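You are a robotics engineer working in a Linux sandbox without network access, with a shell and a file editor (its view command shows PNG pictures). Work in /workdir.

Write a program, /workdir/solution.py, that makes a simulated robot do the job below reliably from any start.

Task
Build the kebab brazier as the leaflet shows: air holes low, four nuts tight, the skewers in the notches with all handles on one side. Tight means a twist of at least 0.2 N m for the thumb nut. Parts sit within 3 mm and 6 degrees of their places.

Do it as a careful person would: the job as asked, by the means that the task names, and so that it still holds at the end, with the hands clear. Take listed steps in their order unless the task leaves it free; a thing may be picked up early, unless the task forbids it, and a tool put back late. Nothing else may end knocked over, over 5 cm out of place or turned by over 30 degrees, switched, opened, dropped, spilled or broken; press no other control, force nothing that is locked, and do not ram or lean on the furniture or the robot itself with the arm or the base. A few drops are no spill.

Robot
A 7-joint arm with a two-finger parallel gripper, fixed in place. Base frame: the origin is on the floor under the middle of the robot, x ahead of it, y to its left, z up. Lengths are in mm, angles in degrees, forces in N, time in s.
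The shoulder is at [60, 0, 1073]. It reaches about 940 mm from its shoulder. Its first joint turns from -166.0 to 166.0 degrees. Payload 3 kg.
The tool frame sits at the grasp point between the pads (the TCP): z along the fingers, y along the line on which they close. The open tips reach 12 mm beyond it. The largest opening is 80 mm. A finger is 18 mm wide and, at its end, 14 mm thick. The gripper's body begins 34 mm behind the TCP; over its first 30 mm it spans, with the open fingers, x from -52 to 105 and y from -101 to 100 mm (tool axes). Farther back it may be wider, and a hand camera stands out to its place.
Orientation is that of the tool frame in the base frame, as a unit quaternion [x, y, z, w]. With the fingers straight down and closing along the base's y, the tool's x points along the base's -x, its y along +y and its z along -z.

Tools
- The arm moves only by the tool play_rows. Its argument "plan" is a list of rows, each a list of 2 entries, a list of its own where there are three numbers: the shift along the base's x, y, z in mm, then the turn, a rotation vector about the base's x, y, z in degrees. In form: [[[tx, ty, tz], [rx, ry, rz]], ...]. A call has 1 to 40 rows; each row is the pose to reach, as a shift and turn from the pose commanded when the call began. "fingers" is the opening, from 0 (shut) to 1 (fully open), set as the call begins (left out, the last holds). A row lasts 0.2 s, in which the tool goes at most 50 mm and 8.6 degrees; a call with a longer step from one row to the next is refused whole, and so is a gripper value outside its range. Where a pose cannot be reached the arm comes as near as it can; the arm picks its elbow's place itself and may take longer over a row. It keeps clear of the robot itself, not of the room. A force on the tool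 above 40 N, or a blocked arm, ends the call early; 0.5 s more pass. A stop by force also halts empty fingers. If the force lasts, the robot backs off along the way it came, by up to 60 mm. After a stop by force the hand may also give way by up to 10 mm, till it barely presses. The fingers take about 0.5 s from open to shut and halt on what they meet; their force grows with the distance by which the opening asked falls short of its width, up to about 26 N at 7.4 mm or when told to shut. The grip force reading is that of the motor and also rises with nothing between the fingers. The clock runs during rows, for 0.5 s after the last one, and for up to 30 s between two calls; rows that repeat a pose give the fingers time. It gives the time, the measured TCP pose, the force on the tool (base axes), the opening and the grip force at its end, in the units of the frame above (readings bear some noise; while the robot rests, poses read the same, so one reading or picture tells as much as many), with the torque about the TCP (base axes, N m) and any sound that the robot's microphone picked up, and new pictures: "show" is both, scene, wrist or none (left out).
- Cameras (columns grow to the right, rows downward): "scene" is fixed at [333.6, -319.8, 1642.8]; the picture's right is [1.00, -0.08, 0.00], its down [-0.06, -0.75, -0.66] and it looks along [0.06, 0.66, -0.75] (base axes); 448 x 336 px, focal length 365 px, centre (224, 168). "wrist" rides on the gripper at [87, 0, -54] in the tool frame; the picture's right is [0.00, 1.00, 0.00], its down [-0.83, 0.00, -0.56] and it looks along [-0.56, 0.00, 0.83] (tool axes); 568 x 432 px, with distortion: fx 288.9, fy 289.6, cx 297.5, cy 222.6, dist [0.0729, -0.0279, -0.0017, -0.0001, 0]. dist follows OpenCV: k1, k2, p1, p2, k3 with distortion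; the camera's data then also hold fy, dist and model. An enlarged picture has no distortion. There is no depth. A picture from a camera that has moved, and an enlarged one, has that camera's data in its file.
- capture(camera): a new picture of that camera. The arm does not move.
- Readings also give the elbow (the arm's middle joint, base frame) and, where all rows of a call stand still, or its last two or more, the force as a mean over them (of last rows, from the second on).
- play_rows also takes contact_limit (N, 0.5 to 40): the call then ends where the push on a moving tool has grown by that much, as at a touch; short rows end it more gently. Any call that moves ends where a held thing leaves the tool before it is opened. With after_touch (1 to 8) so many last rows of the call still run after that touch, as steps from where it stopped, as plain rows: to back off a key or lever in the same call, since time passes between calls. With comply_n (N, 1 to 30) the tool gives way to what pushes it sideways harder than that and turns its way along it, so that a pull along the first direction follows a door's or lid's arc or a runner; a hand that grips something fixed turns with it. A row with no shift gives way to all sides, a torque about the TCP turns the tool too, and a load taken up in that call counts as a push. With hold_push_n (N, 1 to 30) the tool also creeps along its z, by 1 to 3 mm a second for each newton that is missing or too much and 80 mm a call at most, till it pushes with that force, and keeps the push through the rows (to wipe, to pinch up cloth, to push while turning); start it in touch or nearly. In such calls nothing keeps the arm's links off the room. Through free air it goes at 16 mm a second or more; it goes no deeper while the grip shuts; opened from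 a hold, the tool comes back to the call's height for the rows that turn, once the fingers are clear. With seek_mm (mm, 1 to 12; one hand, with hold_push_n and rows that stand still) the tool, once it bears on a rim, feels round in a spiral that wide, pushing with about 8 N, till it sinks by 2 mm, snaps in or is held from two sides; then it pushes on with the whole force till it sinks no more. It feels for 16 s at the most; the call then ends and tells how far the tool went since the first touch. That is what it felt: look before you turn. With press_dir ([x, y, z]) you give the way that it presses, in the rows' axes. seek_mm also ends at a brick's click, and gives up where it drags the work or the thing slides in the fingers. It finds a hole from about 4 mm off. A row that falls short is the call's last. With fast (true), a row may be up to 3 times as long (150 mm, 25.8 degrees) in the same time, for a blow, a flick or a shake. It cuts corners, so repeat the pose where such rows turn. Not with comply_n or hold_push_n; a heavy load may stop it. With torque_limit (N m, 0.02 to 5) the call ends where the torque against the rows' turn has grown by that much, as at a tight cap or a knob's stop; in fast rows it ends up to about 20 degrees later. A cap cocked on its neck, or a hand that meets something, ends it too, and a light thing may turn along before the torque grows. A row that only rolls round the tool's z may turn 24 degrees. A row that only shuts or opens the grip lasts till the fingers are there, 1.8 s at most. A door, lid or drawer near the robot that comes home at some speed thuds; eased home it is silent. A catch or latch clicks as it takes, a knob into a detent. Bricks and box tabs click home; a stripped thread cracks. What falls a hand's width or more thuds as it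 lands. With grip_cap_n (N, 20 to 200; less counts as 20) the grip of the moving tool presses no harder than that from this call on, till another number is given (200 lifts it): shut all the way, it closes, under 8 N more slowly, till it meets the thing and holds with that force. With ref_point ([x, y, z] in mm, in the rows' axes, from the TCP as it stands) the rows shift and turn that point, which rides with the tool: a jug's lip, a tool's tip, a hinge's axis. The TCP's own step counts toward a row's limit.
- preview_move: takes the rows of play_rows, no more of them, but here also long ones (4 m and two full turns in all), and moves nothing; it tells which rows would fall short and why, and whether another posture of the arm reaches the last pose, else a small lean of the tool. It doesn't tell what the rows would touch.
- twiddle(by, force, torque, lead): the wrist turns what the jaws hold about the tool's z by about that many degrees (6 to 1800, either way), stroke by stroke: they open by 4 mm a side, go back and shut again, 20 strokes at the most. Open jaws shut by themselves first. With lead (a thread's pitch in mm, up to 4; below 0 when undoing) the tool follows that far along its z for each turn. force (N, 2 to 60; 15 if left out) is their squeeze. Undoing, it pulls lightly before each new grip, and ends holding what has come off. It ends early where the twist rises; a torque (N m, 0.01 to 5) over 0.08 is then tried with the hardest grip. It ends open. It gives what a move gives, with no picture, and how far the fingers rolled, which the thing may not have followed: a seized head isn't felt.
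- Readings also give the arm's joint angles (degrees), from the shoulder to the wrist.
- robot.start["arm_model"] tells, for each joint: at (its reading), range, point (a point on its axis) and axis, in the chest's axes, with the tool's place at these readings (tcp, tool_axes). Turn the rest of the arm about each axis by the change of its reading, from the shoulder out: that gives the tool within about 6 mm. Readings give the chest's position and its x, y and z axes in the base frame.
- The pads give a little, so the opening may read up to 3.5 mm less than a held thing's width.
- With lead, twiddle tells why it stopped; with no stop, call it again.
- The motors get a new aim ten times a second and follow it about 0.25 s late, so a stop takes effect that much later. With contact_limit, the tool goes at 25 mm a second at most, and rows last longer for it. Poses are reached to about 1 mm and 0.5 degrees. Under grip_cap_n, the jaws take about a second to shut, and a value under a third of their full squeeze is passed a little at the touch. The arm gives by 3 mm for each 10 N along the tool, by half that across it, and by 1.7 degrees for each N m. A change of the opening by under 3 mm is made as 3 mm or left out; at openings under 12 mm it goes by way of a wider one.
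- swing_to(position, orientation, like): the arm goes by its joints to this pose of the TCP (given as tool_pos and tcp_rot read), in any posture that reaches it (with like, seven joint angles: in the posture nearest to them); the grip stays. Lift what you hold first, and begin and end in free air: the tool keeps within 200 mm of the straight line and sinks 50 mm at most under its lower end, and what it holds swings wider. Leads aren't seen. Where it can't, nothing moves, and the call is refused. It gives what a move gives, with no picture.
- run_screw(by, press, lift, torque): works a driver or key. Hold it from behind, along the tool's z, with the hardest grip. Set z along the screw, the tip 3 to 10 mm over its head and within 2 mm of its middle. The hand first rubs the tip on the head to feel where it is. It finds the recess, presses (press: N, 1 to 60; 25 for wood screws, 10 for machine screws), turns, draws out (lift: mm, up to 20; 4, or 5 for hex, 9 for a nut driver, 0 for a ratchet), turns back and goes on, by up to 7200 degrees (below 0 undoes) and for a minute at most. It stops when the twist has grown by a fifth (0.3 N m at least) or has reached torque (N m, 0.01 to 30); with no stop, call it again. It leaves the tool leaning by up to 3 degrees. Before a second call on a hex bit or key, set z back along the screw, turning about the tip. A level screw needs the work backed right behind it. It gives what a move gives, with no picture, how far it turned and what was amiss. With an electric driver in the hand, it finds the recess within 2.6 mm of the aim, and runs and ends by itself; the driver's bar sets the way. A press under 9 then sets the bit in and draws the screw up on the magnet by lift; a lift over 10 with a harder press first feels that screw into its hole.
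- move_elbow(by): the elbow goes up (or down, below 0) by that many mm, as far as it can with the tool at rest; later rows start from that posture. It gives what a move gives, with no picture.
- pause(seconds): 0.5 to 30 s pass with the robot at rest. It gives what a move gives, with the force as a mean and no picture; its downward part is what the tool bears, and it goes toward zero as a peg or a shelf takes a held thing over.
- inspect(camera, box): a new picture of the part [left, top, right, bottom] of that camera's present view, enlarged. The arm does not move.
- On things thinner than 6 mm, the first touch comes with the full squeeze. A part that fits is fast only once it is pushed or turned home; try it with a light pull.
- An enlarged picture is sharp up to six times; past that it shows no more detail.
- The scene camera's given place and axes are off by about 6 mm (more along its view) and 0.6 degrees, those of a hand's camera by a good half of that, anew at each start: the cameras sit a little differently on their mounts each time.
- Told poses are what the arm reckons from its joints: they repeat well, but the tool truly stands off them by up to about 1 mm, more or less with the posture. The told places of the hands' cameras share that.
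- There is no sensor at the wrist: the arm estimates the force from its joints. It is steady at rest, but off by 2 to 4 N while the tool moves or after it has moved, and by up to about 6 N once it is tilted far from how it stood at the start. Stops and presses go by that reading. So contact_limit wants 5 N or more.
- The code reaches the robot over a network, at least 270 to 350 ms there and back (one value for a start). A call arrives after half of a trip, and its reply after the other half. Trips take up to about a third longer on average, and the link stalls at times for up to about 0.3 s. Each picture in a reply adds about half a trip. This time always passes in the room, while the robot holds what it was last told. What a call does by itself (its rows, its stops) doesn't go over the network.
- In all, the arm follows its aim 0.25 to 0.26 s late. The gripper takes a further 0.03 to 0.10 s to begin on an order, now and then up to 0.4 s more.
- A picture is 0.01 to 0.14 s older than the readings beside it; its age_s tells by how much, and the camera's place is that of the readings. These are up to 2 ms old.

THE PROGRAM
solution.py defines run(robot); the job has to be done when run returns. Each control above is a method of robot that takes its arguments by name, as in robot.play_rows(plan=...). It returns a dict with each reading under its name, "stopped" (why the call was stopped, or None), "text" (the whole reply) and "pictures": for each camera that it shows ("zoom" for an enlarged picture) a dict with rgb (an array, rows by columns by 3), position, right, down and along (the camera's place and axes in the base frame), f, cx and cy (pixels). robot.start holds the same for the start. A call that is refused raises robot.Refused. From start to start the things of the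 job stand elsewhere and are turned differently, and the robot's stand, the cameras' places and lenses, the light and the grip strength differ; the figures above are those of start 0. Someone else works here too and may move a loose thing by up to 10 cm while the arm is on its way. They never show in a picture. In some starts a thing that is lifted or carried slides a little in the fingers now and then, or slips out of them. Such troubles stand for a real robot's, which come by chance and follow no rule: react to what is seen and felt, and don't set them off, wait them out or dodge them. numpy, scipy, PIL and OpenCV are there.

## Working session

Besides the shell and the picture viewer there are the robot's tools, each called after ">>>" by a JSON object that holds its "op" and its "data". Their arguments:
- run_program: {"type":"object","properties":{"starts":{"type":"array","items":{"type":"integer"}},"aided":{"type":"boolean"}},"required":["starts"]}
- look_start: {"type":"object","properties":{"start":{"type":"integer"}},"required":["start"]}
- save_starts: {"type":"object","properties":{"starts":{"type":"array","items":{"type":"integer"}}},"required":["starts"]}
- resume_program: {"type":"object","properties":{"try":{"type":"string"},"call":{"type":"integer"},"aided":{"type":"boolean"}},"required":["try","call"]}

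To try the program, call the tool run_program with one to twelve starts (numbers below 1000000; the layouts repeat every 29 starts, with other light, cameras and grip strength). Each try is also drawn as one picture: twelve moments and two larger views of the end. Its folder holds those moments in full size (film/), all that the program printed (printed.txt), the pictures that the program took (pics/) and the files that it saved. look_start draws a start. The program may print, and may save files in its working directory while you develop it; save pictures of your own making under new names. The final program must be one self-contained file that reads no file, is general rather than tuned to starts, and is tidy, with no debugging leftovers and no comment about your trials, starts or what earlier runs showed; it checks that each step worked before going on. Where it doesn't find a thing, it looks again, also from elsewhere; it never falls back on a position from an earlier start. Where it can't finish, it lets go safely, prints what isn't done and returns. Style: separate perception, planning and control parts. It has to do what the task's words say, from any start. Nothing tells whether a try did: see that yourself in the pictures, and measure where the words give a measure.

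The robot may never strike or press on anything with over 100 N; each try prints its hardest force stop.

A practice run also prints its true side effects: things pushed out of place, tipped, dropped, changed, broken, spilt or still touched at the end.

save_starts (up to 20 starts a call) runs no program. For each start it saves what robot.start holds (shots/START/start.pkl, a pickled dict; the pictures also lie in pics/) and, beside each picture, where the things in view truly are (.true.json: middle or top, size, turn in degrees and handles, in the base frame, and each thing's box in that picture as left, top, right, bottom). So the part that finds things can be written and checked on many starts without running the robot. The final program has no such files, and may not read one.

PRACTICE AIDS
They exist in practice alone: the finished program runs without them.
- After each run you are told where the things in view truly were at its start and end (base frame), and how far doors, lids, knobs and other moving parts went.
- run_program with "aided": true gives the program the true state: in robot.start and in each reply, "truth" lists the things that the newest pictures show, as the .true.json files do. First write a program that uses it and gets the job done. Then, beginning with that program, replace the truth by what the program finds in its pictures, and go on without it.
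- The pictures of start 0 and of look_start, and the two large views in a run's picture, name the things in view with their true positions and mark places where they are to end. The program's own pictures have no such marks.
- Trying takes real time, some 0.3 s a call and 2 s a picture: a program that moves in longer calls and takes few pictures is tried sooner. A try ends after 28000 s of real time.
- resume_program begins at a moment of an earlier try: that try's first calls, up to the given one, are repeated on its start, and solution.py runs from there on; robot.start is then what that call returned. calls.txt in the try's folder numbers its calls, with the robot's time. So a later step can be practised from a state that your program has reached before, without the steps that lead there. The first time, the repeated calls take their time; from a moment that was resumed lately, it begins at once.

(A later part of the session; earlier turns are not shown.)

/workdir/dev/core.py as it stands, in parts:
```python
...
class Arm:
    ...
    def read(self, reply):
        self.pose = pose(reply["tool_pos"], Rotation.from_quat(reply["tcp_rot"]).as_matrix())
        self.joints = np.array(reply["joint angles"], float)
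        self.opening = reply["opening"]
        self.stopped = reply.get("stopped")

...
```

```bash
cd /workdir; cat dev/tail_log.py dev/tail_resume.py dev/rec.py dev/off.py tmp/v1.py dev/par.sh tmp/d5.py tmp/p1.py
```

```text
import pickle, time, traceback, sys
LOG=open('out.txt','w'); REC=dict(shots=[],events=[]); G={}
np.set_printoptions(suppress=True,precision=1,linewidth=220)
def P(*a): print('%4.0f'%G.get('clock',0),*a,file=LOG,flush=True)
NAMES={'post':'corner post','rail':'notched rail','grate':'coal grate','skewer':'short skewer','long plate':'long plate','short plate':'short plate','nut':'thumb nut'}
def terr(kind,frame):
    T=[t for t in G.get('truth') or [] if t['name']==NAMES.get(kind.name)]
    if not T: return ''
    c=transform(frame,kind.middle); t=min(T,key=lambda t:np.linalg.norm(c-t['centre']))
    return 'ERR %s yaw %.1f tilt %.0f/%s'%(c-t['centre'],wrap(yaw_of(frame)-t['yaw']-(90 if kind is SKEWER else 0),360/kind.folds),tilt_of(frame),t.get('tilt'))
def six(a,b):
    d=inverse(a)@b; return np.r_[d[:3,3],rotation_between(np.eye(4),d)]
class Spy:
    def __init__(s,r): s.r=r; s.start=r.start; s.Refused=r.Refused; s.n=0
    def __getattr__(s,name):
        f=getattr(s.r,name)
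        def call(**k):
            s.n+=1; rep=f(**k); G['clock']=rep.get('clock',G.get('clock',0)); G['n']=s.n; G['rep']=rep
            if name in('capture','inspect'): G['truth']=rep.get('truth')
            if name=='twiddle': P('  twiddle',k,'rolled',rep.get('fingers rolled'),'z %.1f'%(rep['tool_pos'][2]-740),rep['stopped'])
            elif rep.get('stopped') and 'contact_limit' not in k: P('  STOP',name,rep['stopped'],np.array(rep['tool_pos']))
            if 'thud' in rep['text'] or 'crack' in rep['text']: P('  SOUND',[l for l in rep['text'].split('\n') if 'thud' in l or 'crack' in l])
            return rep
        return call
def wrapm(cls,name,before=None,after=None):
    f=getattr(cls,name) if isinstance(cls,type) else globals()[name]
    def g(*a,**k):
        if before: before(*a,**k)
        r=f(*a,**k)
        if after: after(r,*a,**k)
        return r
    if isinstance(cls,type): setattr(cls,name,g)
    else: globals()[name]=g
def snap(sc): return [(t.kind.name,t.pose.copy(),t.carrier and t.carrier.kind.name) for t in sc.things]
def ev(what,thing,fit,sc=None,**k): REC['events'].append(dict(what=what,shot=len(REC['shots'])-1,kind=thing.kind.name,guess=thing.pose.copy(),fit=tuple(fit),scene=sc and snap(sc),**k))
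def gd(g): return '(x%d z%d y%d r%d p%d)'%(g.tool[0,3],g.tool[2,3],round(yaw_of(g.tool)),round(np.degrees(np.arcsin(g.tool[2,1]))),round(np.degrees(np.arcsin(g.tool[2,0]))))
def on_shot(r,eye,*a):
    G['eye']=eye; REC['shots'].append(dict(n=G['n'],pic={k:v for k,v in r.picture.items() if k!='rgb'},tool=r.tool,opening=r.opening,truth=G.get('truth')))
def on_plan(h,p):
    pickle.dump(dict(things=snap(h.scene),ground=h.scene.ground,table=h.scene.table,corr=h.eye.correction,bal=h.eye.balance,mount=h.eye.mount),open('state%d.pkl'%G['n'],'wb'))
    Bi=inverse(h.scene.base.pose)
    P('PLAN #%d'%G['n'],p.thing.kind.name,transform(Bi,p.thing.pose[:3,3]).round(),'->',p.carrier and p.carrier.kind.name,transform(Bi,p.place.frame[:3,3]).round(),gd(p.grip),'cost %.0f'%p.cost,'open',p.pick.opening,p.place.opening)
wrapm(Eye,'shoot',after=on_shot)
wrapm(Handler,'carry_out',before=on_plan)
wrapm(None,'track_standing',after=lambda r,sc,t,v,s,held=None:(ev('standing',t,r,sc,held=held and (held.frames,held.halves)),P('  see #%d'%G['n'],t.kind.name,'%d/%d'%r[1:],six(t.pose,r.pose)[[0,1,2,5]],terr(t.kind,r.pose))))
wrapm(None,'track_base',after=lambda r,sc,v,held:(ev('base',sc.base,r,sc,held=(held.frames,held.halves)),P('  base #%d'%G['n'],'%d/%d'%r[1:],six(sc.base.pose,r.pose)[[0,1,5]])))
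wrapm(None,'track_held',after=lambda r,t,v,tool,*a:(ev('held',t,r),P('  held #%d'%G['n'],'%d/%d'%r[1:],six(tool,r.pose@inverse(t.pose)@tool),terr(t.kind,r.pose))))
wrapm(None,'track_seated',after=lambda r,sc,t,v,*a:(ev('seated',t,r,sc),P('  seated #%d'%G['n'],'%d/%d'%r[1:],six(t.pose,r.pose),terr(t.kind,t.pose))))
wrapm(Handler,'lower',after=lambda r,h,tool,push:P('  lower',push,'gap %.1f'%r,'F',np.array(G['rep']['wrist_force']),'o',h.arm.opening,(h.arm.stopped or '')[:30]))
wrapm(Handler,'grasp',after=lambda r,h,p:P('  grasped',h.arm.opening))
wrapm(Builder,'recover',before=lambda b,s:P('SETBACK #%d'%G['n'],s,s.place),after=lambda r,b,s:P('  missing',[k.name for k in b.scene.missing()]))
def final_report(sc,T):
    Bi=inverse(sc.base.pose); out=[]
    for kind in STEPS:
        for t in T or []:
            if t['name']==NAMES[kind.name]:
                c=transform(Bi,t['centre']); e=min((c-transform(s,kind.middle) for s in SEATS[kind]),key=np.linalg.norm); out.append('%s %.1f t%s'%(kind.name[:5],np.linalg.norm(e),t.get('tilt')))
    P('FINAL',out)
plain_run=run
def run(robot):
    t0=time.process_time()
    try: plain_run(Spy(robot))
    except Exception: P(traceback.format_exc()); raise
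    finally:
        P('END cpu %.0f'%(time.process_time()-t0))
        if 'eye' in G: REC.update(corr=G['eye'].correction,bal=G['eye'].balance)
        REC['start']={k:v for k,v in robot.start.items()}; pickle.dump(REC,open('rec.pkl','wb'))
import glob,os
def restore(robot,run_dir,call):
    st=pickle.load(open(f'/workdir/runs/{run_dir}/state{call}.pkl','rb')); start=pickle.load(open(f'/workdir/runs/{run_dir}/rec.pkl','rb'))['start']
    robot.start=dict(start,**robot.start); robot.n=call
    robot.start['arm_model']=start['arm_model']; robot.start['pictures']=start['pictures']
    KINDS={k.name:k for k in (BASE,POST,GRATE,RAIL,NUT,SKEWER,LONG_PLATE,SHORT_PLATE,RACK,REST,LEAFLET)}
    def survey(self):
        th=[Thing(KINDS[k],p) for k,p,c in st['things']]; sc=Scene(th[0].pose); sc.things=th; sc.base=th[0]; sc.ground=st['ground']; sc.table=st['table']
        for t,(k,p,c) in zip(th,st['things']): t.carrier=c and [u for u in th if u.kind.name==c][0]
        for t,extra in zip(th,st.get('extra',[])): t.__dict__.update(extra)
        self.eye.correction,self.eye.balance,self.eye.mount=st['corr'],st['bal'],st['mount'] if np.size(st['mount'])==16 else pose(st['mount'],(inverse(Arm(type('R',(),dict(start=start))).pose)@View(start['pictures']['wrist']).told)[:3,:3])
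        return sc
    Surveyor.survey=survey
import sys; sys.path.insert(0,'/workdir/dev')
from off import *
from PIL import Image
KINDS={k.name:k for k in (BASE,POST,GRATE,RAIL,NUT,SKEWER,LONG_PLATE,SHORT_PLATE,RACK,REST,LEAFLET)}
NAMES['nut']='thumb nut'
class Rec:
    def __init__(s,run):
        s.dir=f'/workdir/runs/{run}'; s.d=pickle.load(open(s.dir+'/rec.pkl','rb')); s.shots={x['n']:x for x in s.d['shots']}; s.events=s.d['events']
        for e in s.events: e['n']=s.d['shots'][e['shot']]['n']
    def shot(s,n):
        import glob
        x=s.shots[n]; F=sorted((g for g in glob.glob(s.dir+'/pics/*.png') if '/000_' not in g),key=lambda g:int(g.split('/')[-1].split('_')[0])); f=F[len(F)-len(s.shots)+list(s.shots).index(n)]
        return Shot(dict(x['pic'],rgb=np.array(Image.open(f).convert('RGB'))),x['tool'],x['opening'])
    def view(s,n):
        x=s.shot(n); return View(x.picture,s.d['corr'],s.d['bal'],finger_solid(x.opening).at(x.tool))
    def scene(s,e):
        th=[Thing(KINDS[k],p) for k,p,c in e['scene']]; sc=Scene(th[0].pose); sc.things=th; sc.base=th[0]
        for t,(k,p,c) in zip(th,e['scene']): t.carrier=c and [u for u in th if u.kind.name==c][0]
        return sc
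import sys,pickle,json,time; sys.path.insert(0,'/workdir/dev')
from core import *
np.set_printoptions(suppress=True,precision=2,linewidth=220)
def load(run):
    d=pickle.load(open(f'/workdir/runs/{run}/log.pkl','rb'))
    if isinstance(d,list): return {l['name']:l for l in d},None
    return {l['name']:l for l in d['L']},d['start']
HE2=pickle.load(open('/workdir/tmp/HE2.pkl','rb'))
def show(v,sc=1,gain=150): return cv2.resize(np.clip(v.rgb[...,::-1]*gain,0,255).astype(np.uint8),None,fx=sc,fy=sc,interpolation=cv2.INTER_CUBIC).copy()
def draw(img,v,features,frame,sc=1,col=(0,255,0),others=NOTHING):
    for f in features:
        _,px,_=outline(v,f.shape,frame,others,3/sc)
        for p in (px+.5)*sc-.5: cv2.circle(img,tuple(int(round(c*16)) for c in p),6,col,-1,cv2.LINE_AA,4)
    return img
def grid(ims,cols,out='/workdir/tmp/a.png'):
    h=max(i.shape[0] for i in ims);w=max(i.shape[1] for i in ims); M=np.zeros(((len(ims)+cols-1)//cols*h,cols*w,3),np.uint8)
    for k,i in enumerate(ims): M[k//cols*h:k//cols*h+i.shape[0],k%cols*w:k%cols*w+i.shape[1]]=i
    cv2.imwrite(out,M)
NAMES={'post':'corner post','rail':'notched rail','grate':'coal grate','skewer':'short skewer','long plate':'long plate','short plate':'short plate'}
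def terr(kind,frame,truth):
    c=transform(frame,kind.middle); T=[t for t in truth if t['name']==NAMES.get(kind.name)]
    if not T: return None
    t=min(T,key=lambda t:np.linalg.norm(c-t['centre']))
    return np.r_[c-t['centre'],wrap(yaw_of(frame)-t['yaw']-(90 if kind is SKEWER else 0),360/max(kind.folds,1))]
def mkshot(l): return Shot(dict(l['pic'],position=transform(l['tool'],(87,0,-54.4))),l['tool'],l['opening'])
def survey(s):
    import os
    D,st=load(f'008_start{s}')
    names=[n for n in D if n[:2]=='sv' and 'z' not in n or n[:3]=='cal']
    shots=[mkshot(D[n]) for n in names]
    c=work_centre(st['pictures']['scene']); c[2]=750
    bal=table_balance([x.picture for x in shots[:5]],c)
    pads=pad_view(shots,bal); first=inverse(pads.told)@pads.pose
    vs=[View(x.picture,first,bal,finger_solid(x.opening).at(x.tool)) for x in shots]
    b=level_pose(*HE2[s][2][:2],740,HE2[s][2][3])
    corr,B=calibrate(vs,pads,shots[0],b)
    return vs,corr,bal,B,st
def crop(im,v,p,r,sc=1):
    u=((v.project(p)+.5)*sc).astype(int); r=int(r*sc); im=cv2.copyMakeBorder(im,r,r,r,r,0); u=np.clip(u,0,np.array(im.shape[1::-1])-2*r); return im[u[1]:u[1]+2*r,u[0]:u[0]+2*r]
def replay(run):
    d=pickle.load(open(f'/workdir/runs/{run}/survey.pkl','rb')); shots=[Shot(*s) for s in d['shots']]; st=d['start']
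    c=work_centre(st['pictures']['scene']); bal=table_balance([x.picture for x in shots[:3]],c)
    pads=pad_view(shots[:3],bal); first=inverse(pads.told)@pads.pose
    V=lambda x,bal:View(x.picture,first,bal,finger_solid(x.opening).at(x.tool))
    b=find_base([V(x,bal) for x in shots[:3]],c); shots=shots[:13]
    bal=table_balance([x.picture for x in shots],b[:3,3]); vs=[V(x,bal) for x in shots]
    corr,B=calibrate(vs,pad_view(shots,bal),shots[0],b)
    return vs,corr,bal,max(BASE.twins(B),key=lambda t:t[:2,1]@B[:2,3]),st
import sys; sys.path.insert(0,'/workdir/dev')
from rec import *
ims=[]
args=sys.argv[1:]; r=int(args[0]); sc=float(args[1]); cols=int(args[2]); pt=eval(args[3])
for a in args[4:]:
    run,ns=a.split(':'); R=Rec(run)
    for n in map(int,ns.split(',')):
        v=R.view(n); sc=float(args[1]) if abs(v.focal[0]-289)<5 else 1; im=show(v,sc)
        for e in R.events:
            if e['n']==n and r>=0:
                for f in KINDS[e['kind']].features: draw(im,v,[f],e['fit'][0],sc)
        if pt and abs(v.focal[0]-289)<5: im=crop(im,v,transform(R.shots[n]['tool'],pt),abs(r),sc)
        cv2.putText(im,run[-2:]+' %d'%n,(5,20),0,.7,(0,255,255),2); ims.append(im)
grid(ims,cols)
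#!/bin/bash
# usage: par.sh script  (runs over layouts 0..19 on two cores)
export OMP_NUM_THREADS=1 OPENBLAS_NUM_THREADS=1
python3 $1 0 1 2 3 4 5 6 7 8 9 > /workdir/tmp/o1 2>&1 & python3 $1 10 11 12 13 14 15 16 17 18 19 > /workdir/tmp/o2 2>&1; wait; cat /workdir/tmp/o1 /workdir/tmp/o2
import sys; sys.path.insert(0,'/workdir/dev')
from off import *
import core
core.DEBUG=len(sys.argv)==2
for s in sys.argv[1:]:
    vs,corr,bal,B,st=replay(s if '_' in s else f'0{18+int(s)//10}_start{s}'); t0=time.time()
    sc=Scene(B); sc.take_stock(vs); pickle.dump((corr,bal,B,[(t.kind.name,t.pose) for t in sc.things],st),open(f'/workdir/tmp/scene{s.split("start")[-1]}.pkl','wb'))
    E={}
    for t in sc.things:
        e=terr(t.kind,t.pose,st['truth'])
        if e is not None: E.setdefault(t.kind.name[:6],[]).append('%.1f/%.1f'%(np.linalg.norm(e[:3]),e[3]))
    print(s,'z %.1f'%B[2,3],'corr',(corr[:3,3]-HE2[int(s)][0][:3]) if s.isdigit() and int(s) in HE2 else '',[k.name for k in sc.missing()],'; '.join(k+' '+' '.join(v) for k,v in E.items()))
    if core.DEBUG:
        ims=[]
        for v in [vs[i] for i in(1,3,6,7,8,9)]:
            im=show(v)
            for t in sc.things: draw(im,v,t.kind.features,t.pose,others=sc.solid(t))
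            ims.append(im)
        grid(ims,3)
import sys; sys.path.insert(0,'/workdir/dev')
from off import *
KINDS={k.name:k for k in list(STOCK)+[LONG_PLATE,SHORT_PLATE]}
def mkscene(s):
    c,b,B,T,st=pickle.load(open(f'/workdir/tmp/scene{s}.pkl','rb'))
    sc=Scene(B); rack=None
    for n,p in T[1:]:
        sc.things.append(Thing(KINDS[n],p,rack if 'plate' in n else None))
        if n=='rack': rack=sc.things[-1]
    feet=np.vstack([t.skin for t in sc.things]); sc.ground=cv2.convexHull(np.float32(feet[feet[:,2]<sc.table+12,:2]))[:,0]
    return sc,st
def gd(g): 
    r=Rotation.from_matrix(g.tool[:3,:3]).as_euler('ZXY',degrees=True)
    return '(x%d y%d r%d p%d)'%(g.tool[0,3],round(yaw_of(g.tool)),round(np.degrees(np.arcsin(g.tool[2,1]))),round(np.degrees(np.arcsin(g.tool[2,0]))))
def simulate(sc,k):
    pl=Planner(k,sc); out=[]; bad=[]
    for i,kind in enumerate(STEPS):
        o=[]
        for it in range(30):
            if not pl.scene.loose(kind): break
            p=pl.next_move(kind); tag=''
            if p and p.carrier is None: tag='PARK '+p.thing.kind.name
            if p and p.carrier is not None and p.carrier.kind is RACK:
                pl.scene.move(p.carrier,p.place.frame@inverse(p.pick.frame)@p.carrier.pose); o.append('TOW %.0f c%.0f%s'%(distance(p.pick.frame,p.place.frame),p.cost,gd(p.grip))); continue
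            if p is None:
                o.append('NONE %s'%[transform(inverse(sc.base.pose),t.pose[:3,3]).round().tolist()+[int(k.radius(t.centre))] for t in pl.scene.loose(kind)]); bad+=pl.scene.loose(kind)
                pl=pl.supposing(pl.scene.loose(kind),[Thing(kind,x,sc.base) for x in pl.free_seats(kind)]); break
            pl=pl.after(p)
            if tag or p.cost>15: o.append(tag+'%.0f'%p.cost+gd(p.grip))
        if o: out.append(kind.name[:5]+': '+', '.join(o))
    return out,bad
if __name__=='__main__':
  for s in sys.argv[1:]:
    sc,st=mkscene(s); t0=time.time(); out,bad=simulate(sc,Kinematics(st))
    print(s,'%.0fs'%(time.time()-t0),' | '.join(out),flush=True)
```

View /workdir/start0/pics/000_scene.png

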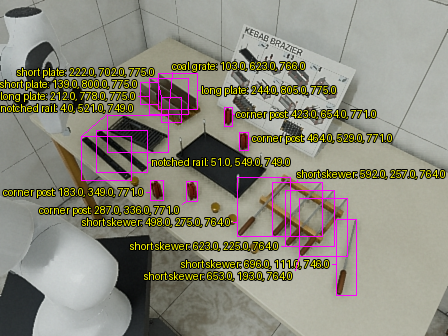

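```bash
cd /workdir; ls runs | tail -20; head -150 runs/023_start1/out.txt | cut -c1-200
```

```text
019_start13
019_start14
019_start15
019_start16
019_start17
019_start18
019_start19
020_start0
020_start2
020_start5
020_start8
021_start2
022_start8
023_start0
023_start1
023_start10
023_start2
023_start5
023_start8
024_start8
  57 PLAN #39 post [  41. -105.    0.] -> base [115.  55.  18.] (x0 z55 y0 r0 p13) cost 5 open 42.0 35.0
  76   see #42 post 43/47 [-0.2  0.5  0.  -0.8] ERR [-0.3  0.1  0.6] yaw -0.8 tilt 0/0
  79   see #44 post 59/88 [-0.1 -0.4  0.   0.5] ERR [0.1 0.1 0.6] yaw -0.3 tilt 0/0
  85   grasped 21.8
  92   held #52 59/68 [ 0.2 -0.1  1.3  0.1 -1.3  0.1] ERR [ 0.8  0.2 -0.7] yaw -0.3 tilt 1/0
  92   base #52 185/189 [ 0.2 -0.6  0. ]
  94   held #54 108/130 [ 0.9 -0.1  1.1  0.2 -1.9  0.1] ERR [ 0.1  0.1 -0.4] yaw 0.2 tilt 2/0
 101   lower 6 gap 0.3 F [-0.9 -1.1  2.6] o 21.8 
 105   seated #59 40/52 [ 0.9  0.5  0.   0.   0.  -0.1] ERR [0.7 0.9 0.6] yaw 0.1 tilt 0/0
 105 PLAN #59 post [-138.  144.    0.] -> base [-115.   55.   18.] (x0 z55 y0 r0 p13) cost 5 open 42.0 35.0
 112   see #62 post 39/47 [ 0.1 -0.1  0.   1. ] ERR [-0.1  1.1  0.6] yaw -0.4 tilt 0/0
 114   see #64 post 57/89 [-0.4  0.1  0.   1.3] ERR [-0.6  1.   0.6] yaw 0.9 tilt 0/0
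 120   grasped 21.8
 130   held #72 56/67 [-0.3 -0.1  0.6 -0.  -1.4  0.1] ERR [-0.1  1.2  0.2] yaw 0.8 tilt 2/0
 130   base #72 176/192 [-0.8 -0.2 -0. ]
 132   held #74 107/131 [ 0.2 -0.1  0.3  0.  -1.6  0.4] ERR [-0.2  0.3  0.5] yaw 0.5 tilt 2/0
 139   lower 6 gap -0.3 F [-0.6  0.3  0.9] o 21.8 stopped in row 17: the force o
 143   seated #79 35/52 [ 0.3  0.2  0.   0.   0.  -0.8] ERR [-0.5  0.4  0.6] yaw 1.0 tilt 0/0
 143 PLAN #79 post [-206. -158.    0.] -> base [-115.  -55.   18.] (x0 z55 y0 r0 p13) cost 5 open 42.0 35.0
 147   see #82 post 40/47 [-0.1  0.   0.  -1.2] ERR [0.3 0.9 0.6] yaw 0.3 tilt 0/0
 150   see #84 post 55/88 [0.6 0.8 0.  0.5] ERR [-0.6  0.7  0.6] yaw 0.8 tilt 0/0
 156   grasped 21.8
 164   held #92 56/67 [ 0.3  0.   0.6 -0.2 -1.6  0. ] ERR [-0.3 -0.1  0.2] yaw 0.8 tilt 2/0
 164   base #92 143/143 [-0.2 -0.1 -0. ]
 166   held #94 109/131 [ 0.6  0.1  0.5 -0.2 -2.   0.2] ERR [-0.9  0.4  0.5] yaw 0.6 tilt 2/0
 173   lower 6 gap 0.2 F [-0.3 -0.7  0.2] o 21.8 stopped in row 17: the force o
 176   seated #99 31/52 [-0.1  0.3  0.   0.   0.  -0.5] ERR [-0.8  0.3  0.6] yaw 1.0 tilt 0/0
 176 PLAN #99 post [ 236. -203.    0.] -> base [115. -55.  18.] (x0 z55 y0 r0 p13) cost 5 open 42.0 35.0
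 180   see #102 post 38/47 [ 0.   0.4  0.  -1.1] ERR [0.4 0.  0.6] yaw 0.1 tilt 0/0
 183   see #104 post 59/87 [ 0.1 -0.1  0.   0. ] ERR [0.4 0.2 0.6] yaw 0.1 tilt 0/0
 188   grasped 21.8
 196   held #112 56/67 [ 0.1  0.   1.1  0.2 -1.7 -0. ] ERR [ 0.7  0.3 -0.1] yaw 0.2 tilt 2/0
 196   base #112 130/131 [ 0.5 -0.2  0.1]
 199   held #114 109/130 [ 0.6 -0.   0.8  0.2 -1.9  0.1] ERR [0.  0.3 0.3] yaw 0.1 tilt 2/0
 206   lower 6 gap 0.2 F [-0.1 -0.4  0.5] o 21.8 stopped in row 17: the force o
 210   seated #119 39/51 [ 0.8  0.   0.   0.   0.  -0.4] ERR [0.5 0.1 0.6] yaw 0.1 tilt 0/0
 210 PLAN #119 long plate [-320.   88.    5.] -> base [ -0. -55.  18.] (x27 z54 y0 r0 p0) cost 0 open 23.0 16.0
 216   see #122 long plate 122/139 [ 1.5 -0.5  0.  -0. ] ERR [ 0.6 -1.5  0.6] yaw 0.5 tilt 0/0
 219   see #124 long plate 145/182 [ 0.   0.6  0.  -0. ] ERR [ 1.  -1.1  0.6] yaw 0.4 tilt 0/0
 224   grasped 2.5
 232   held #132 260/266 [-1.8  0.1 -0.4 -0.2 -0.   0. ] ERR [ 0.5 -0.2  1.3] yaw 0.2 tilt 0/0
 232   base #132 149/149 [-0.4 -0.7  0. ]
 234   held #134 260/266 [-1.8  0.  -0.4 -0.2 -0.   0. ] ERR [-0.3 -0.3  0.3] yaw 0.2 tilt 0/0
 239   lower 6 gap -2.5 F [ 0.8 -0.1 -0.9] o 2.5 
 239   held #137 264/267 [ 0.1  0.  -0.2  0.   0.1  0. ] ERR [0.1 0.3 0.2] yaw 0.2 tilt 0/0
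 243   lower 6 gap 0.2 F [-0.1  0.  -0.9] o 2.5 stopped in row 11: the force o
 246   seated #141 109/152 [-0.   1.   0.   0.   0.   0.1] ERR [-1.  -0.4  0.6] yaw 0.1 tilt 0/0
 246 PLAN #141 long plate [-326.  130.    5.] -> base [ 0. 55. 18.] (x27 z54 y0 r0 p0) cost 9 open 23.0 16.0
 252   see #144 long plate 122/138 [-0.3 -0.2  0.   0. ] ERR [-0.6  0.5  0.6] yaw 0.5 tilt 0/0
 254   see #146 long plate 157/186 [ 0.2  0.2  0.  -0. ] ERR [-0.3  0.5  0.6] yaw 0.5 tilt 0/0
 260   grasped 2.5
 267   held #154 271/274 [-0.2  0.  -0.1 -0.1 -0.  -0. ] ERR [0.3 0.8 0.5] yaw -0.1 tilt 0/0
 267   base #154 21/21 [-0.6 -0.2 -0. ]
 269   held #156 270/275 [-0.1  0.1 -0.4 -0.1  0.   0. ] ERR [ 0.7 -0.2  0.6] yaw -0.1 tilt 0/0
 274   lower 6 gap -2.7 F [-0.7 -0.1 -2.6] o 2.5 
 274   held #159 273/276 [-0.2  0.1 -0.4 -0.  -0.1 -0. ] ERR [-0.3  0.7  1.3] yaw -0.1 tilt 0/0
 278   lower 6 gap -0.1 F [ 0.9 -0.2 -1.1] o 2.5 stopped in row 10: the force o
 282   seated #163 93/155 [-0.  -0.   0.   0.   0.  -0.1] ERR [0.5 0.7 0.6] yaw 0.0 tilt 0/0
 282 PLAN #163 short plate [-251.   56.    5.] -> base [115.   0.  18.] (x0 z56 y0 r0 p0) cost 1 open 23.0 16.0
 286   see #166 short plate 66/66 [-0.4 -0.6  0.  -0.2] ERR [-0.5  0.6  0.6] yaw 0.3 tilt 0/0
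 289   see #168 short plate 60/89 [ 0.1 -0.   0.   0.2] ERR [-0.4  0.6  0.6] yaw 0.5 tilt 0/0
 295   grasped 2.2
 303   held #176 117/139 [ 0.1  0.1  0.3 -0.1  0.2  0. ] ERR [-0.9  0.2  0.3] yaw -0.0 tilt 0/0
 303   base #176 90/90 [0.2 0.1 0. ]
 305   held #178 190/201 [ 0.1  0.1  0.4 -0.1  0.1 -0. ] ERR [-0.7  0.7  0.4] yaw 0.0 tilt 0/0
 309   lower 6 gap -2.8 F [ 0.9 -1.  -0.6] o 2.2 
 309   held #181 181/207 [ 1.   0.   1.  -0.2  2.   0.2] ERR [-2.  -1.1 -0.2] yaw -0.2 tilt 2/0
 313   held #184 194/202 [-1.   0.1 -0.7  0.1 -1.9 -0.2] ERR [-0.1  0.1  0.4] yaw 0.1 tilt 2/2
 317   lower 6 gap 6.6 F [1.1 0.  1.3] o 2.2 stopped in row 6: the force on
 317   held #187 188/202 [ 0.3 -0.  -0.7  0.1 -0.4 -0.1] ERR [-0.8 -0.4  1. ] yaw 0.1 tilt 0/0
 319   lower 6 gap 60.7 F [0.8 0.2 0.3] o 2.2 stopped in row 3: the force on
 320   lower 11 gap 60.3 F [-1.2 -1.9  1.9] o 2.2 stopped in row 4: the force on
 323   held #192 194/202 [ 0.1 -0.1  0.   0.  -0.1  0. ] ERR [-0.4 -0.2  0.3] yaw 0.1 tilt 0/0
 328   lower 6 gap 3.4 F [ 0.7 -0.5  1.3] o 2.2 stopped in row 7: the force on
 328   held #195 182/200 [ 0.6  0.1 -2.2  0.1 -1.4 -0.1] ERR [-0.5 -0.3  2.2] yaw 0.2 tilt 2/0
 330   lower 6 gap 57.7 F [-0.3 -0.4  0.4] o 2.2 stopped in row 3: the force on
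 331   lower 11 gap 57.0 F [-0.6 -0.6 -0.8] o 2.2 stopped in row 3: the force on
 334   held #200 191/201 [-0.2 -0.1  1.7 -0.   1.2  0.1] ERR [-1.3  0.1  0.8] yaw 0.1 tilt 1/1
 338   lower 6 gap -2.0 F [ 1.  -0.3  1.1] o 2.2 
 338   held #203 181/204 [ 0.5  0.1 -0.4 -0.   0.6  0. ] ERR [-1.4 -0.2  0.9] yaw -0.1 tilt 1/0
 342   lower 6 gap 0.1 F [-0.3 -0.1  4.1] o 2.2 
 347   seated #207 56/69 [ 0.  -0.5  0.   0.   0.   0. ] ERR [0.2 0.5 0.6] yaw 0.0 tilt 0/0
 347 PLAN #207 short plate [-377.   37.    5.] -> base [-115.    0.   18.] (x0 z56 y0 r0 p0) cost 1 open 23.0 16.0
 351   see #210 short plate 55/67 [-0.1 -0.7  0.  -0.1] ERR [-0.2 -0.4  0.6] yaw 0.4 tilt 0/0
 353   see #212 short plate 53/89 [ 0.2 -0.1  0.   0. ] ERR [-0.1 -0.6  0.6] yaw 0.4 tilt 0/0
 359   grasped 2.2
 367   held #220 131/141 [ 0.1  0.   0.2 -0.1  0.2  0.1] ERR [-0.9  0.1  0.7] yaw -0.0 tilt 0/0
 367   base #220 118/118 [-0.8 -0.1  0.1]
 369   held #222 201/201 [ 0.1  0.   0.1 -0.1  0.1  0. ] ERR [-0.4 -0.5  0.8] yaw -0.0 tilt 0/0
 373   lower 6 gap -2.9 F [ 0.3 -1.2 -0.2] o 2.2 
 373   held #225 189/200 [ 0.6  0.  -0.7 -0.1  0.1  0.1] ERR [-1.5 -0.3  1.3] yaw -0.0 tilt 0/0
 378   lower 6 gap 0.1 F [-0.1 -1.   1.6] o 2.2 stopped in row 11: the force o
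 381   seated #229 54/70 [-0.  -0.1  0.   0.   0.  -0.2] ERR [-0.4  0.5  0.6] yaw 0.1 tilt 0/0
 381 PLAN #229 grate [-320.  -74.    0.] -> base [-0.  0. 18.] (x0 z47 y0 r0 p0) cost 0 open 28.0 21.0
 386   see #232 grate 89/142 [-3.1 -0.2  0.   1.3] ERR [ 1.9 -0.1  0.1] yaw 0.9 tilt 0/0
 388   see #234 grate 169/169 [ 0.7  1.2  0.  -1.1] ERR [ 0.5 -0.3  0.1] yaw -0.1 tilt 0/0
 394   grasped 7.3
 402   held #242 176/187 [-0.2 -0.2 -0.2  0.2 -0.   0.1] ERR [ 0.5 -0.2  1.4] yaw -0.3 tilt 0/0
 402   base #242 0/0 [0. 0. 0.]
 404   held #244 162/188 [-0.1 -0.  -0.2  0.1  0.   0.1] ERR [ 0.8 -0.2  0.2] yaw -0.3 tilt 0/0
 412   lower 6 gap 0.3 F [ 0.4 -1.1 -1.5] o 7.3 stopped in row 16: the force o
 415   seated #249 106/167 [ 4.4  4.8  0.   0.   0.  -0.4] ERR [-0.3 -0.2  0.1] yaw 0.0 tilt 0/0
 415 PLAN #249 rail [-325. -228.    0.] -> base [ 0. 55. 80.] (x0 z20 y0 r0 p0) cost 2 open 26.0 19.0
 419   see #252 rail 144/144 [0.4 1.  0.  0. ] ERR [0.1 0.1 0.6] yaw 0.0 tilt 0/0
 422   see #254 rail 197/197 [-0.3  0.3  0.   0. ] ERR [ 0.1 -0.3  0.6] yaw 0.1 tilt 0/0
 428   grasped 5.9
 436   held #262 95/156 [-0.  -0.3  1.7  0.1 -0.4 -0.1] ERR [ 0.5  0.2 -1.1] yaw -0.1 tilt 0/0
 436   base #262 0/0 [0. 0. 0.]
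 438   held #264 90/158 [-0.  -0.3  1.4  0.1 -0.6 -0.1] ERR [ 0.3  0.4 -1.3] yaw -0.1 tilt 1/0
 442   lower 6 gap 3.1 F [ 0.5  0.3 -1. ] o 5.9 stopped in row 7: the force on
 446   seated #269 131/172 [-1.2  0.2  0.   0.   0.   0.1] ERR [ 0.5 -0.3  0.6] yaw 0.0 tilt 0/0
 446 PLAN #269 rail [-377. -178.    0.] -> base [ -0. -55.  80.] (x0 z20 y0 r0 p0) cost 2 open 26.0 19.0
 450   see #272 rail 145/145 [0.3 1.  0.  0.1] ERR [-0.5 -0.2  0.6] yaw 0.4 tilt 0/0
 452   see #274 rail 197/197 [-0.1 -0.   0.   0. ] ERR [-0.4 -0.2  0.6] yaw 0.4 tilt 0/0
 458   grasped 5.9
 466   held #282 91/156 [ 0.  -0.1  0.9  0.   0.3  0.1] ERR [ 0.1  0.  -0.9] yaw -0.3 tilt 0/0
 466   base #282 0/0 [0. 0. 0.]
 468   held #284 83/156 [ 0.   0.   0.1 -0.   1.  -0. ] ERR [ 0.4 -0.3  0.7] yaw -0.2 tilt 1/0
 472   lower 6 gap 10.4 F [ 2.8 -0.9 -3.1] o 5.9 stopped in row 5: the force on
 473   lower 11 gap 0.2 F [ 0.9 -1.2  2.3] o 5.9 
 477   seated #290 91/176 [-0.8 -1.1  0.   0.   0.  -0. ] ERR [ 0.8 -0.1  0.6] yaw 0.0 tilt 0/0
 477 PLAN #290 nut [  -4. -181.    0.] -> base [115.  55.  86.] (x0 z26 y0 r0 p0) cost 0 open 46.0 39.0
 482   see #293 nut 32/39 [-0.2 -0.9  0.   0. ] 
 484   see #295 nut 53/53 [0.2 0.9 0.  0. ] 
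 490   grasped 24.6
 498   held #303 36/44 [ 0.4  0.  -0.   0.  -0.5 -0. ] 
 498   base #303 48/63 [ 0.  -0.5 -0.1]
 500   held #305 91/114 [ 0.3  0.1  0.3  0.  -0.2  0. ] 
 503   lower 6 gap 7.1 F [0.3 0.8 1.4] o 24.6 stopped in row 4: the force on
 570   twiddle {'by': 1800, 'lead': 1, 'torque': 0.3} rolled 1120.0 z 115.4 None
 632   twiddle {'by': np.float64(1491.0594430498968), 'lead': 1, 'torque': 0.3} rolled 900.0 z 113.1 None
 657   twiddle {'by': 827.9999999999999, 'lead': 1, 'torque': 0.3} rolled 136.0 z 113.0 the twist at the wrist rose to the torque asked for
 673   twiddle {'by': 90, 'lead': 1, 'torque': 0.44999999999999996} rolled 90.0 z 112.7 None
 674   seated #317 31/52 [0.4 0.1 0.  0.  0.  0. ] 
 674 PLAN #317 nut [-155. -143.    0.] -> base [-115.   55.   86.] (x0 z26 y0 r0 p0) cost 0 open 46.0 39.0
 684   see #320 nut 27/38 [-0.5  0.1  0.   0. ] 
 686   see #322 nut 51/54 [-0.2  0.4  0.   0. ] 
 692   grasped 24.9
 700   held #330 10/45 [-0.   0.   0.5 -0.  -4.6 -0. ] 
 700   base #330 0/0 [0. 0. 0.]
 702   held #332 32/115 [-0.1 -0.1  0.6  0.1 -0.  -0. ] 
 706   lower 6 gap 11.3 F [-1.6 -1.7  0.1] o 24.9 stopped in row 4: the force on
 772   twiddle {'by': 1800, 'lead': 1, 'torque': 0.3} rolled 1110.0 z 116.9 None
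 834   twiddle {'by': 1800, 'lead': 1, 'torque': 0.3} rolled 890.0 z 113.0 None
 867   twiddle {'by': 827.9999999999999, 'lead': 1, 'torque': 0.3} rolled 184.0 z 112.8 the twist at the wrist rose to the torque asked for
 876   twiddle {'by': 90, 'lead': 1, 'torque': 0.44999999999999996} rolled 90.0 z 112.7 None
 878   seated #344 47/55 [ 0.2 -0.5  0.   0.   0.   0. ] 
 878 PLAN #344 nut [-171.  -90.    0.] -> base [-115.  -55.   86.] (x0 z26 y0 r0 p0) cost 2 open 46.0 39.0
 884   see #347 nut 31/38 [-0.9 -0.1  0.   0. ] 
 886   see #349 nut 53/54 [0.1 0.  0.  0. ] 
```

```bash
cd /workdir; tail -62 runs/023_start1/out.txt | cut -c1-170 | grep -v "twiddle\|base #"; python3 tmp/v1.py -1 1 3 None 023_start1:244,249,264,269,284,290
```

```text
1076   seated #372 40/55 [ 0.9 -0.9  0.   0.   0.   0. ] 
1076 PLAN #372 nut [ 219. -147.    0.] -> base [115. -55.  86.] (x0 z26 y0 r0 p0) cost 0 open 46.0 39.0
1085   see #375 nut 29/38 [ 0.2 -0.8  0.   0. ] 
1087   see #377 nut 52/54 [0.  0.4 0.  0. ] 
1093   grasped 24.9
1101   held #385 40/44 [ 0.6  0.1 -0.2 -0.1  0.6 -0. ] 
1103   held #387 93/115 [ 0.3 -0.   0.1 -0.1  0.4  0. ] 
1106   lower 6 gap 7.1 F [ 1.  -0.3  1.8] o 24.9 stopped in row 4: the force on
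1278   seated #399 39/52 [ 0.9 -1.5  0.   0.   0.   0. ] 
1278 PLAN #399 skewer [249.  55.  24.] -> base [-76. -24.  89.] (x-70 z5 y180 r0 p0) cost 2 open 26.0 29.0
1284   see #402 skewer 120/130 [-0.4 -0.1 -0.6  0. ] ERR [0.8 0.9 0.5] yaw 0.3 tilt 1/0
1286   see #404 skewer 120/150 [ 0.2  0.2 -0.7  0. ] ERR [ 0.8  1.1 -0.2] yaw 0.3 tilt 1/0
1292   grasped 14.6
1299   held #412 63/103 [-0.1 -0.  -1.  -0.   0.9 -0.2] ERR [ 0.3  1.5 -0.4] yaw 0.4 tilt 1/2
1301   held #414 107/171 [ 0.3  0.2 -2.4  0.  -0.1 -0.2] ERR [-0.   1.4  1.6] yaw -0.2 tilt 0/2
1305   lower 6 gap -0.7 F [ 2.3 -0.4  1.6] o 14.6 stopped in row 7: the force on
1309   seated #419 118/144 [-0.7 -0.4  0.   0.   0.  -0. ] ERR [0.3 0.7 0.6] yaw -0.2 tilt 0/0
1309 PLAN #419 skewer [293.  62.  24.] -> base [-38. -24.  89.] (x-70 z5 y180 r0 p0) cost 5 open 36.0 29.0
1314   see #422 skewer 110/130 [-0.4  0.5 -1.1 -0. ] ERR [ 0.3  1.2 -0. ] yaw 0.2 tilt 1/0
1317   see #424 skewer 116/150 [ 0.3 -0.3 -0.5  0.1] ERR [ 0.7  1.2 -0.5] yaw 0.3 tilt 1/0
1323   grasped 14.6
1330   held #432 68/105 [-0.1 -0.2 -0.6 -0.   1.3  0. ] ERR [ 0.2  0.3 -1.6] yaw 0.0 tilt 1/1
1332   held #434 111/171 [ 0.4  0.1 -2.5  0.1 -0.4 -0. ] ERR [-0.2  0.8  2.2] yaw 0.1 tilt 1/1
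1337   lower 6 gap -0.3 F [ 1.7 -1.2  1.8] o 14.6 stopped in row 7: the force on
1340   seated #439 123/143 [-0.1 -0.2  0.   0.   0.   0. ] ERR [-0.6  0.5  0.6] yaw -0.2 tilt 0/0
1340 PLAN #439 skewer [198.   6.  26.] -> base [  0. -24.  89.] (x-90 z6 y180 r0 p-13) cost 12 open 36.0 25.0
1345   see #442 skewer 120/136 [-0.1  0.3 -0.6 -0.1] ERR [ 0.6  1.8 -0.6] yaw -0.3 tilt 10/9
1347   see #444 skewer 97/127 [ 0.7 -0.  -0.2  0. ] ERR [ 1.1  2.3 -0.6] yaw -0.2 tilt 9/9
1353   grasped 14.8
1361   held #452 40/66 [-1.3 -0.  -1.1 -0.   2.2 -0.2] ERR [1.6 3.  1.4] yaw -0.0 tilt 2/3
1363   held #454 55/146 [-0.8 -0.2 -1.3  0.1  3.7 -0. ] ERR [ 0.9  1.5 -0.3] yaw -0.0 tilt 4/4
1367   lower 6 gap -0.8 F [ 1.9 -2.3  4.7] o 14.8 
1370   seated #459 80/106 [-0.9 -0.1  0.   0.   0.  -0. ] ERR [0.7 1.1 0.6] yaw -0.1 tilt 0/0
1370 PLAN #459 skewer [380.  76.  24.] -> base [ 38. -24.  89.] (x-70 z5 y180 r0 p-6) cost 5 open 36.0 25.0
1376   see #462 skewer 117/131 [-0.6  0.3 -0.8  0.1] ERR [0.9 1.5 0.3] yaw 0.3 tilt 1/0
1378   see #464 skewer 113/149 [ 0.5 -0.2 -1.  -0. ] ERR [ 1.3  1.9 -0.7] yaw 0.3 tilt 1/0
1384   grasped 14.6
1392   held #472 60/100 [-0.3  0.2 -1.7 -0.1 -1.1 -0.3] ERR [0.9 1.6 1.9] yaw 0.2 tilt 1/2
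1394   held #474 111/176 [ 1.1 -0.1 -0.8  0.1  1.2  0.2] ERR [-0.5  0.6  0.9] yaw -0.3 tilt 1/3
1398   lower 6 gap -0.7 F [ 1.2 -1.5  1.3] o 14.6 stopped in row 7: the force on
1402   seated #479 109/137 [-1.2 -0.2  0.   0.   0.  -0. ] ERR [0.7 1.9 0.6] yaw -0.1 tilt 0/0
1402 PLAN #479 skewer [458.  12.   3.] -> base [ 76. -24.  89.] (x-108 z5 y180 r0 p-6) cost 24 open 36.0 29.0
1406   see #482 skewer 97/107 [0.6 1.4 0.1 0.6] ERR [ 2.3  2.3 -2.4] yaw 0.5 tilt 1/2
1409   see #484 skewer 89/117 [2.3 0.1 0.1 0.1] ERR [ 4.2  3.7 -2.3] yaw 0.6 tilt 1/2
1415   grasped 14.6
1422   held #492 17/49 [ 0.  -0.2 -0.9  0.  -0.8 -0.3] ERR [ 3.   3.6 -0.7] yaw 0.1 tilt 1/1
1424   held #494 42/118 [-0.3 -0.2 -0.8 -0.1 -1.9 -0.4] ERR [2.9 4.1 1.6] yaw 0.3 tilt 2/1
1429   lower 6 gap -1.9 F [ 1.  -1.2  1.7] o 14.6 
1432   seated #499 77/107 [-2.6  0.3  0.   0.   0.  -0.1] ERR [3.6 4.3 0.6] yaw 0.0 tilt 0/0
1432 END cpu 27
```

View /workdir/tmp/a.png

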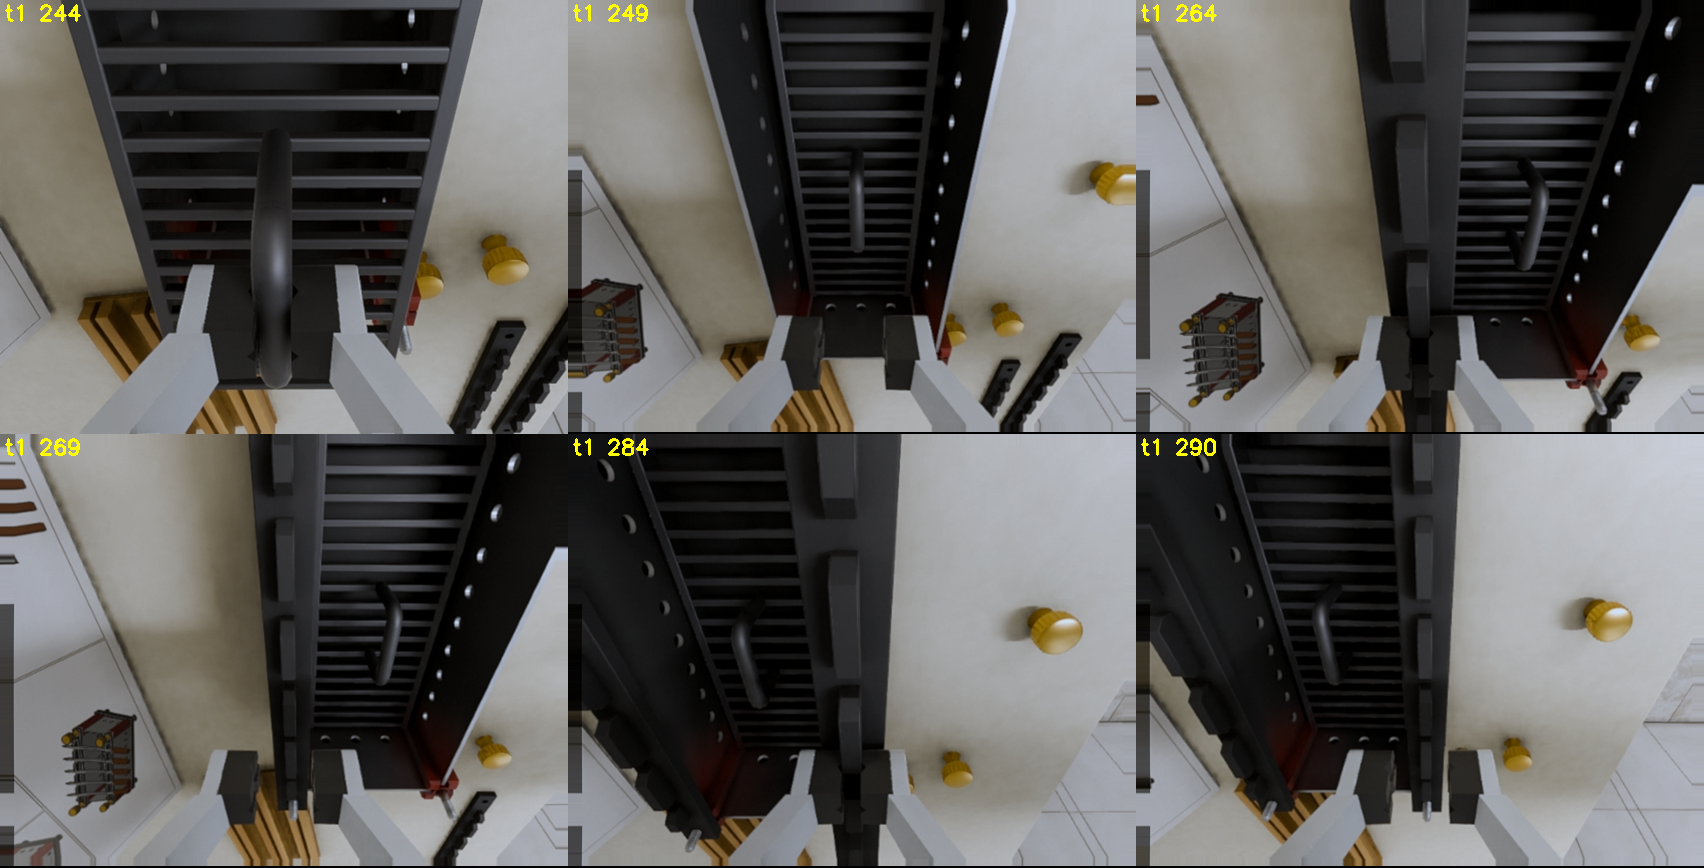

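```bash
cd /workdir; grep -n "grate" runs/023_start2/out.txt | cut -c1-150 | head -20; python3 - <<'E'
import re
L=open('/workdir/runs/023_start2/out.txt').read()
print(re.findall(r'see #(\d+) grate',L))
E
python3 tmp/v1.py 1 1 3 None 023_start1:232,234,242 023_start2:$(grep -o "see #[0-9]* grate" runs/023_start2/out.txt | head -3 | grep -o "[0-9]*" | paste -sd,)
```

```text
83: 358 PLAN #209 grate [-288.  -61.    0.] -> base [ 0.  0. 18.] (x0 z47 y0 r0 p0) cost 0 open 28.0 21.0
84: 363   see #212 grate 82/142 [-1.2 -0.9  0.   1.4] ERR [ 0.7  0.8 -0.1] yaw 1.2 tilt 0/0
85: 365   see #214 grate 49/160 [-0.2  1.7  0.   1.4] ERR [-0.5 -0.4 -0.1] yaw 2.5 tilt 0/0
86: 365 SETBACK #214 the grate is not where it was [276.7 541.8 765.9]
88: 388 PLAN #228 grate [-289.  -58.    0.] -> base [ 0.  0. 18.] (x0 z47 y0 r0 p0) cost 0 open 28.0 21.0
89: 396   see #231 grate 82/141 [-2.6  0.7  0.  -0.4] ERR [ 1.   0.9 -0.1] yaw 1.3 tilt 0/0
90: 398   see #233 grate 54/161 [0.4 1.9 0.  1.1] ERR [-0.6  0.1 -0.1] yaw 2.4 tilt 0/0
91: 398 SETBACK #233 the grate is not where it was [277.  541.9 765.9]
93: 421 PLAN #247 grate [-289.  -59.    0.] -> base [ 0.  0. 18.] (x0 z47 y0 r0 p0) cost 0 open 28.0 21.0
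94: 429   see #250 grate 78/140 [-2.6 -0.1  0.   0. ] ERR [ 1.2  0.9 -0.1] yaw 1.2 tilt 0/0
95: 431   see #252 grate 42/160 [-0.   1.3  0.   0.9] ERR [ 0.1  0.1 -0.1] yaw 2.2 tilt 0/0
96: 431 SETBACK #252 the grate is not where it was [277.2 541.9 765.9]
98: 454 PLAN #266 grate [-289.  -59.    0.] -> base [ 0.  0. 18.] (x0 z47 y0 r0 p0) cost 0 open 28.0 21.0
99: 461   see #269 grate 83/140 [-3.  -0.3  0.   0.2] ERR [ 1.3  1.  -0.1] yaw 1.3 tilt 0/0
100: 464   see #271 grate 49/162 [0.4 1.9 0.  1.1] ERR [-0.4  0.1 -0.1] yaw 2.4 tilt 0/0
101: 464 SETBACK #271 the grate is not where it was [277.3 542.  765.9]
103: 487 PLAN #285 grate [-289.  -59.    0.] -> base [ 0.  0. 18.] (x0 z47 y0 r0 p0) cost 0 open 28.0 21.0
104: 494   see #288 grate 82/140 [-3.1  0.4  0.   0.2] ERR [ 1.2  0.9 -0.1] yaw 1.3 tilt 0/0
105: 497   see #290 grate 46/161 [0.2 1.5 0.  1. ] ERR [-0.1  0.1 -0.1] yaw 2.3 tilt 0/0
106: 497 SETBACK #290 the grate is not where it was [277.2 541.9 765.9]
['212', '214', '231', '233', '250', '252', '269', '271', '288', '290', '307', '309']
```

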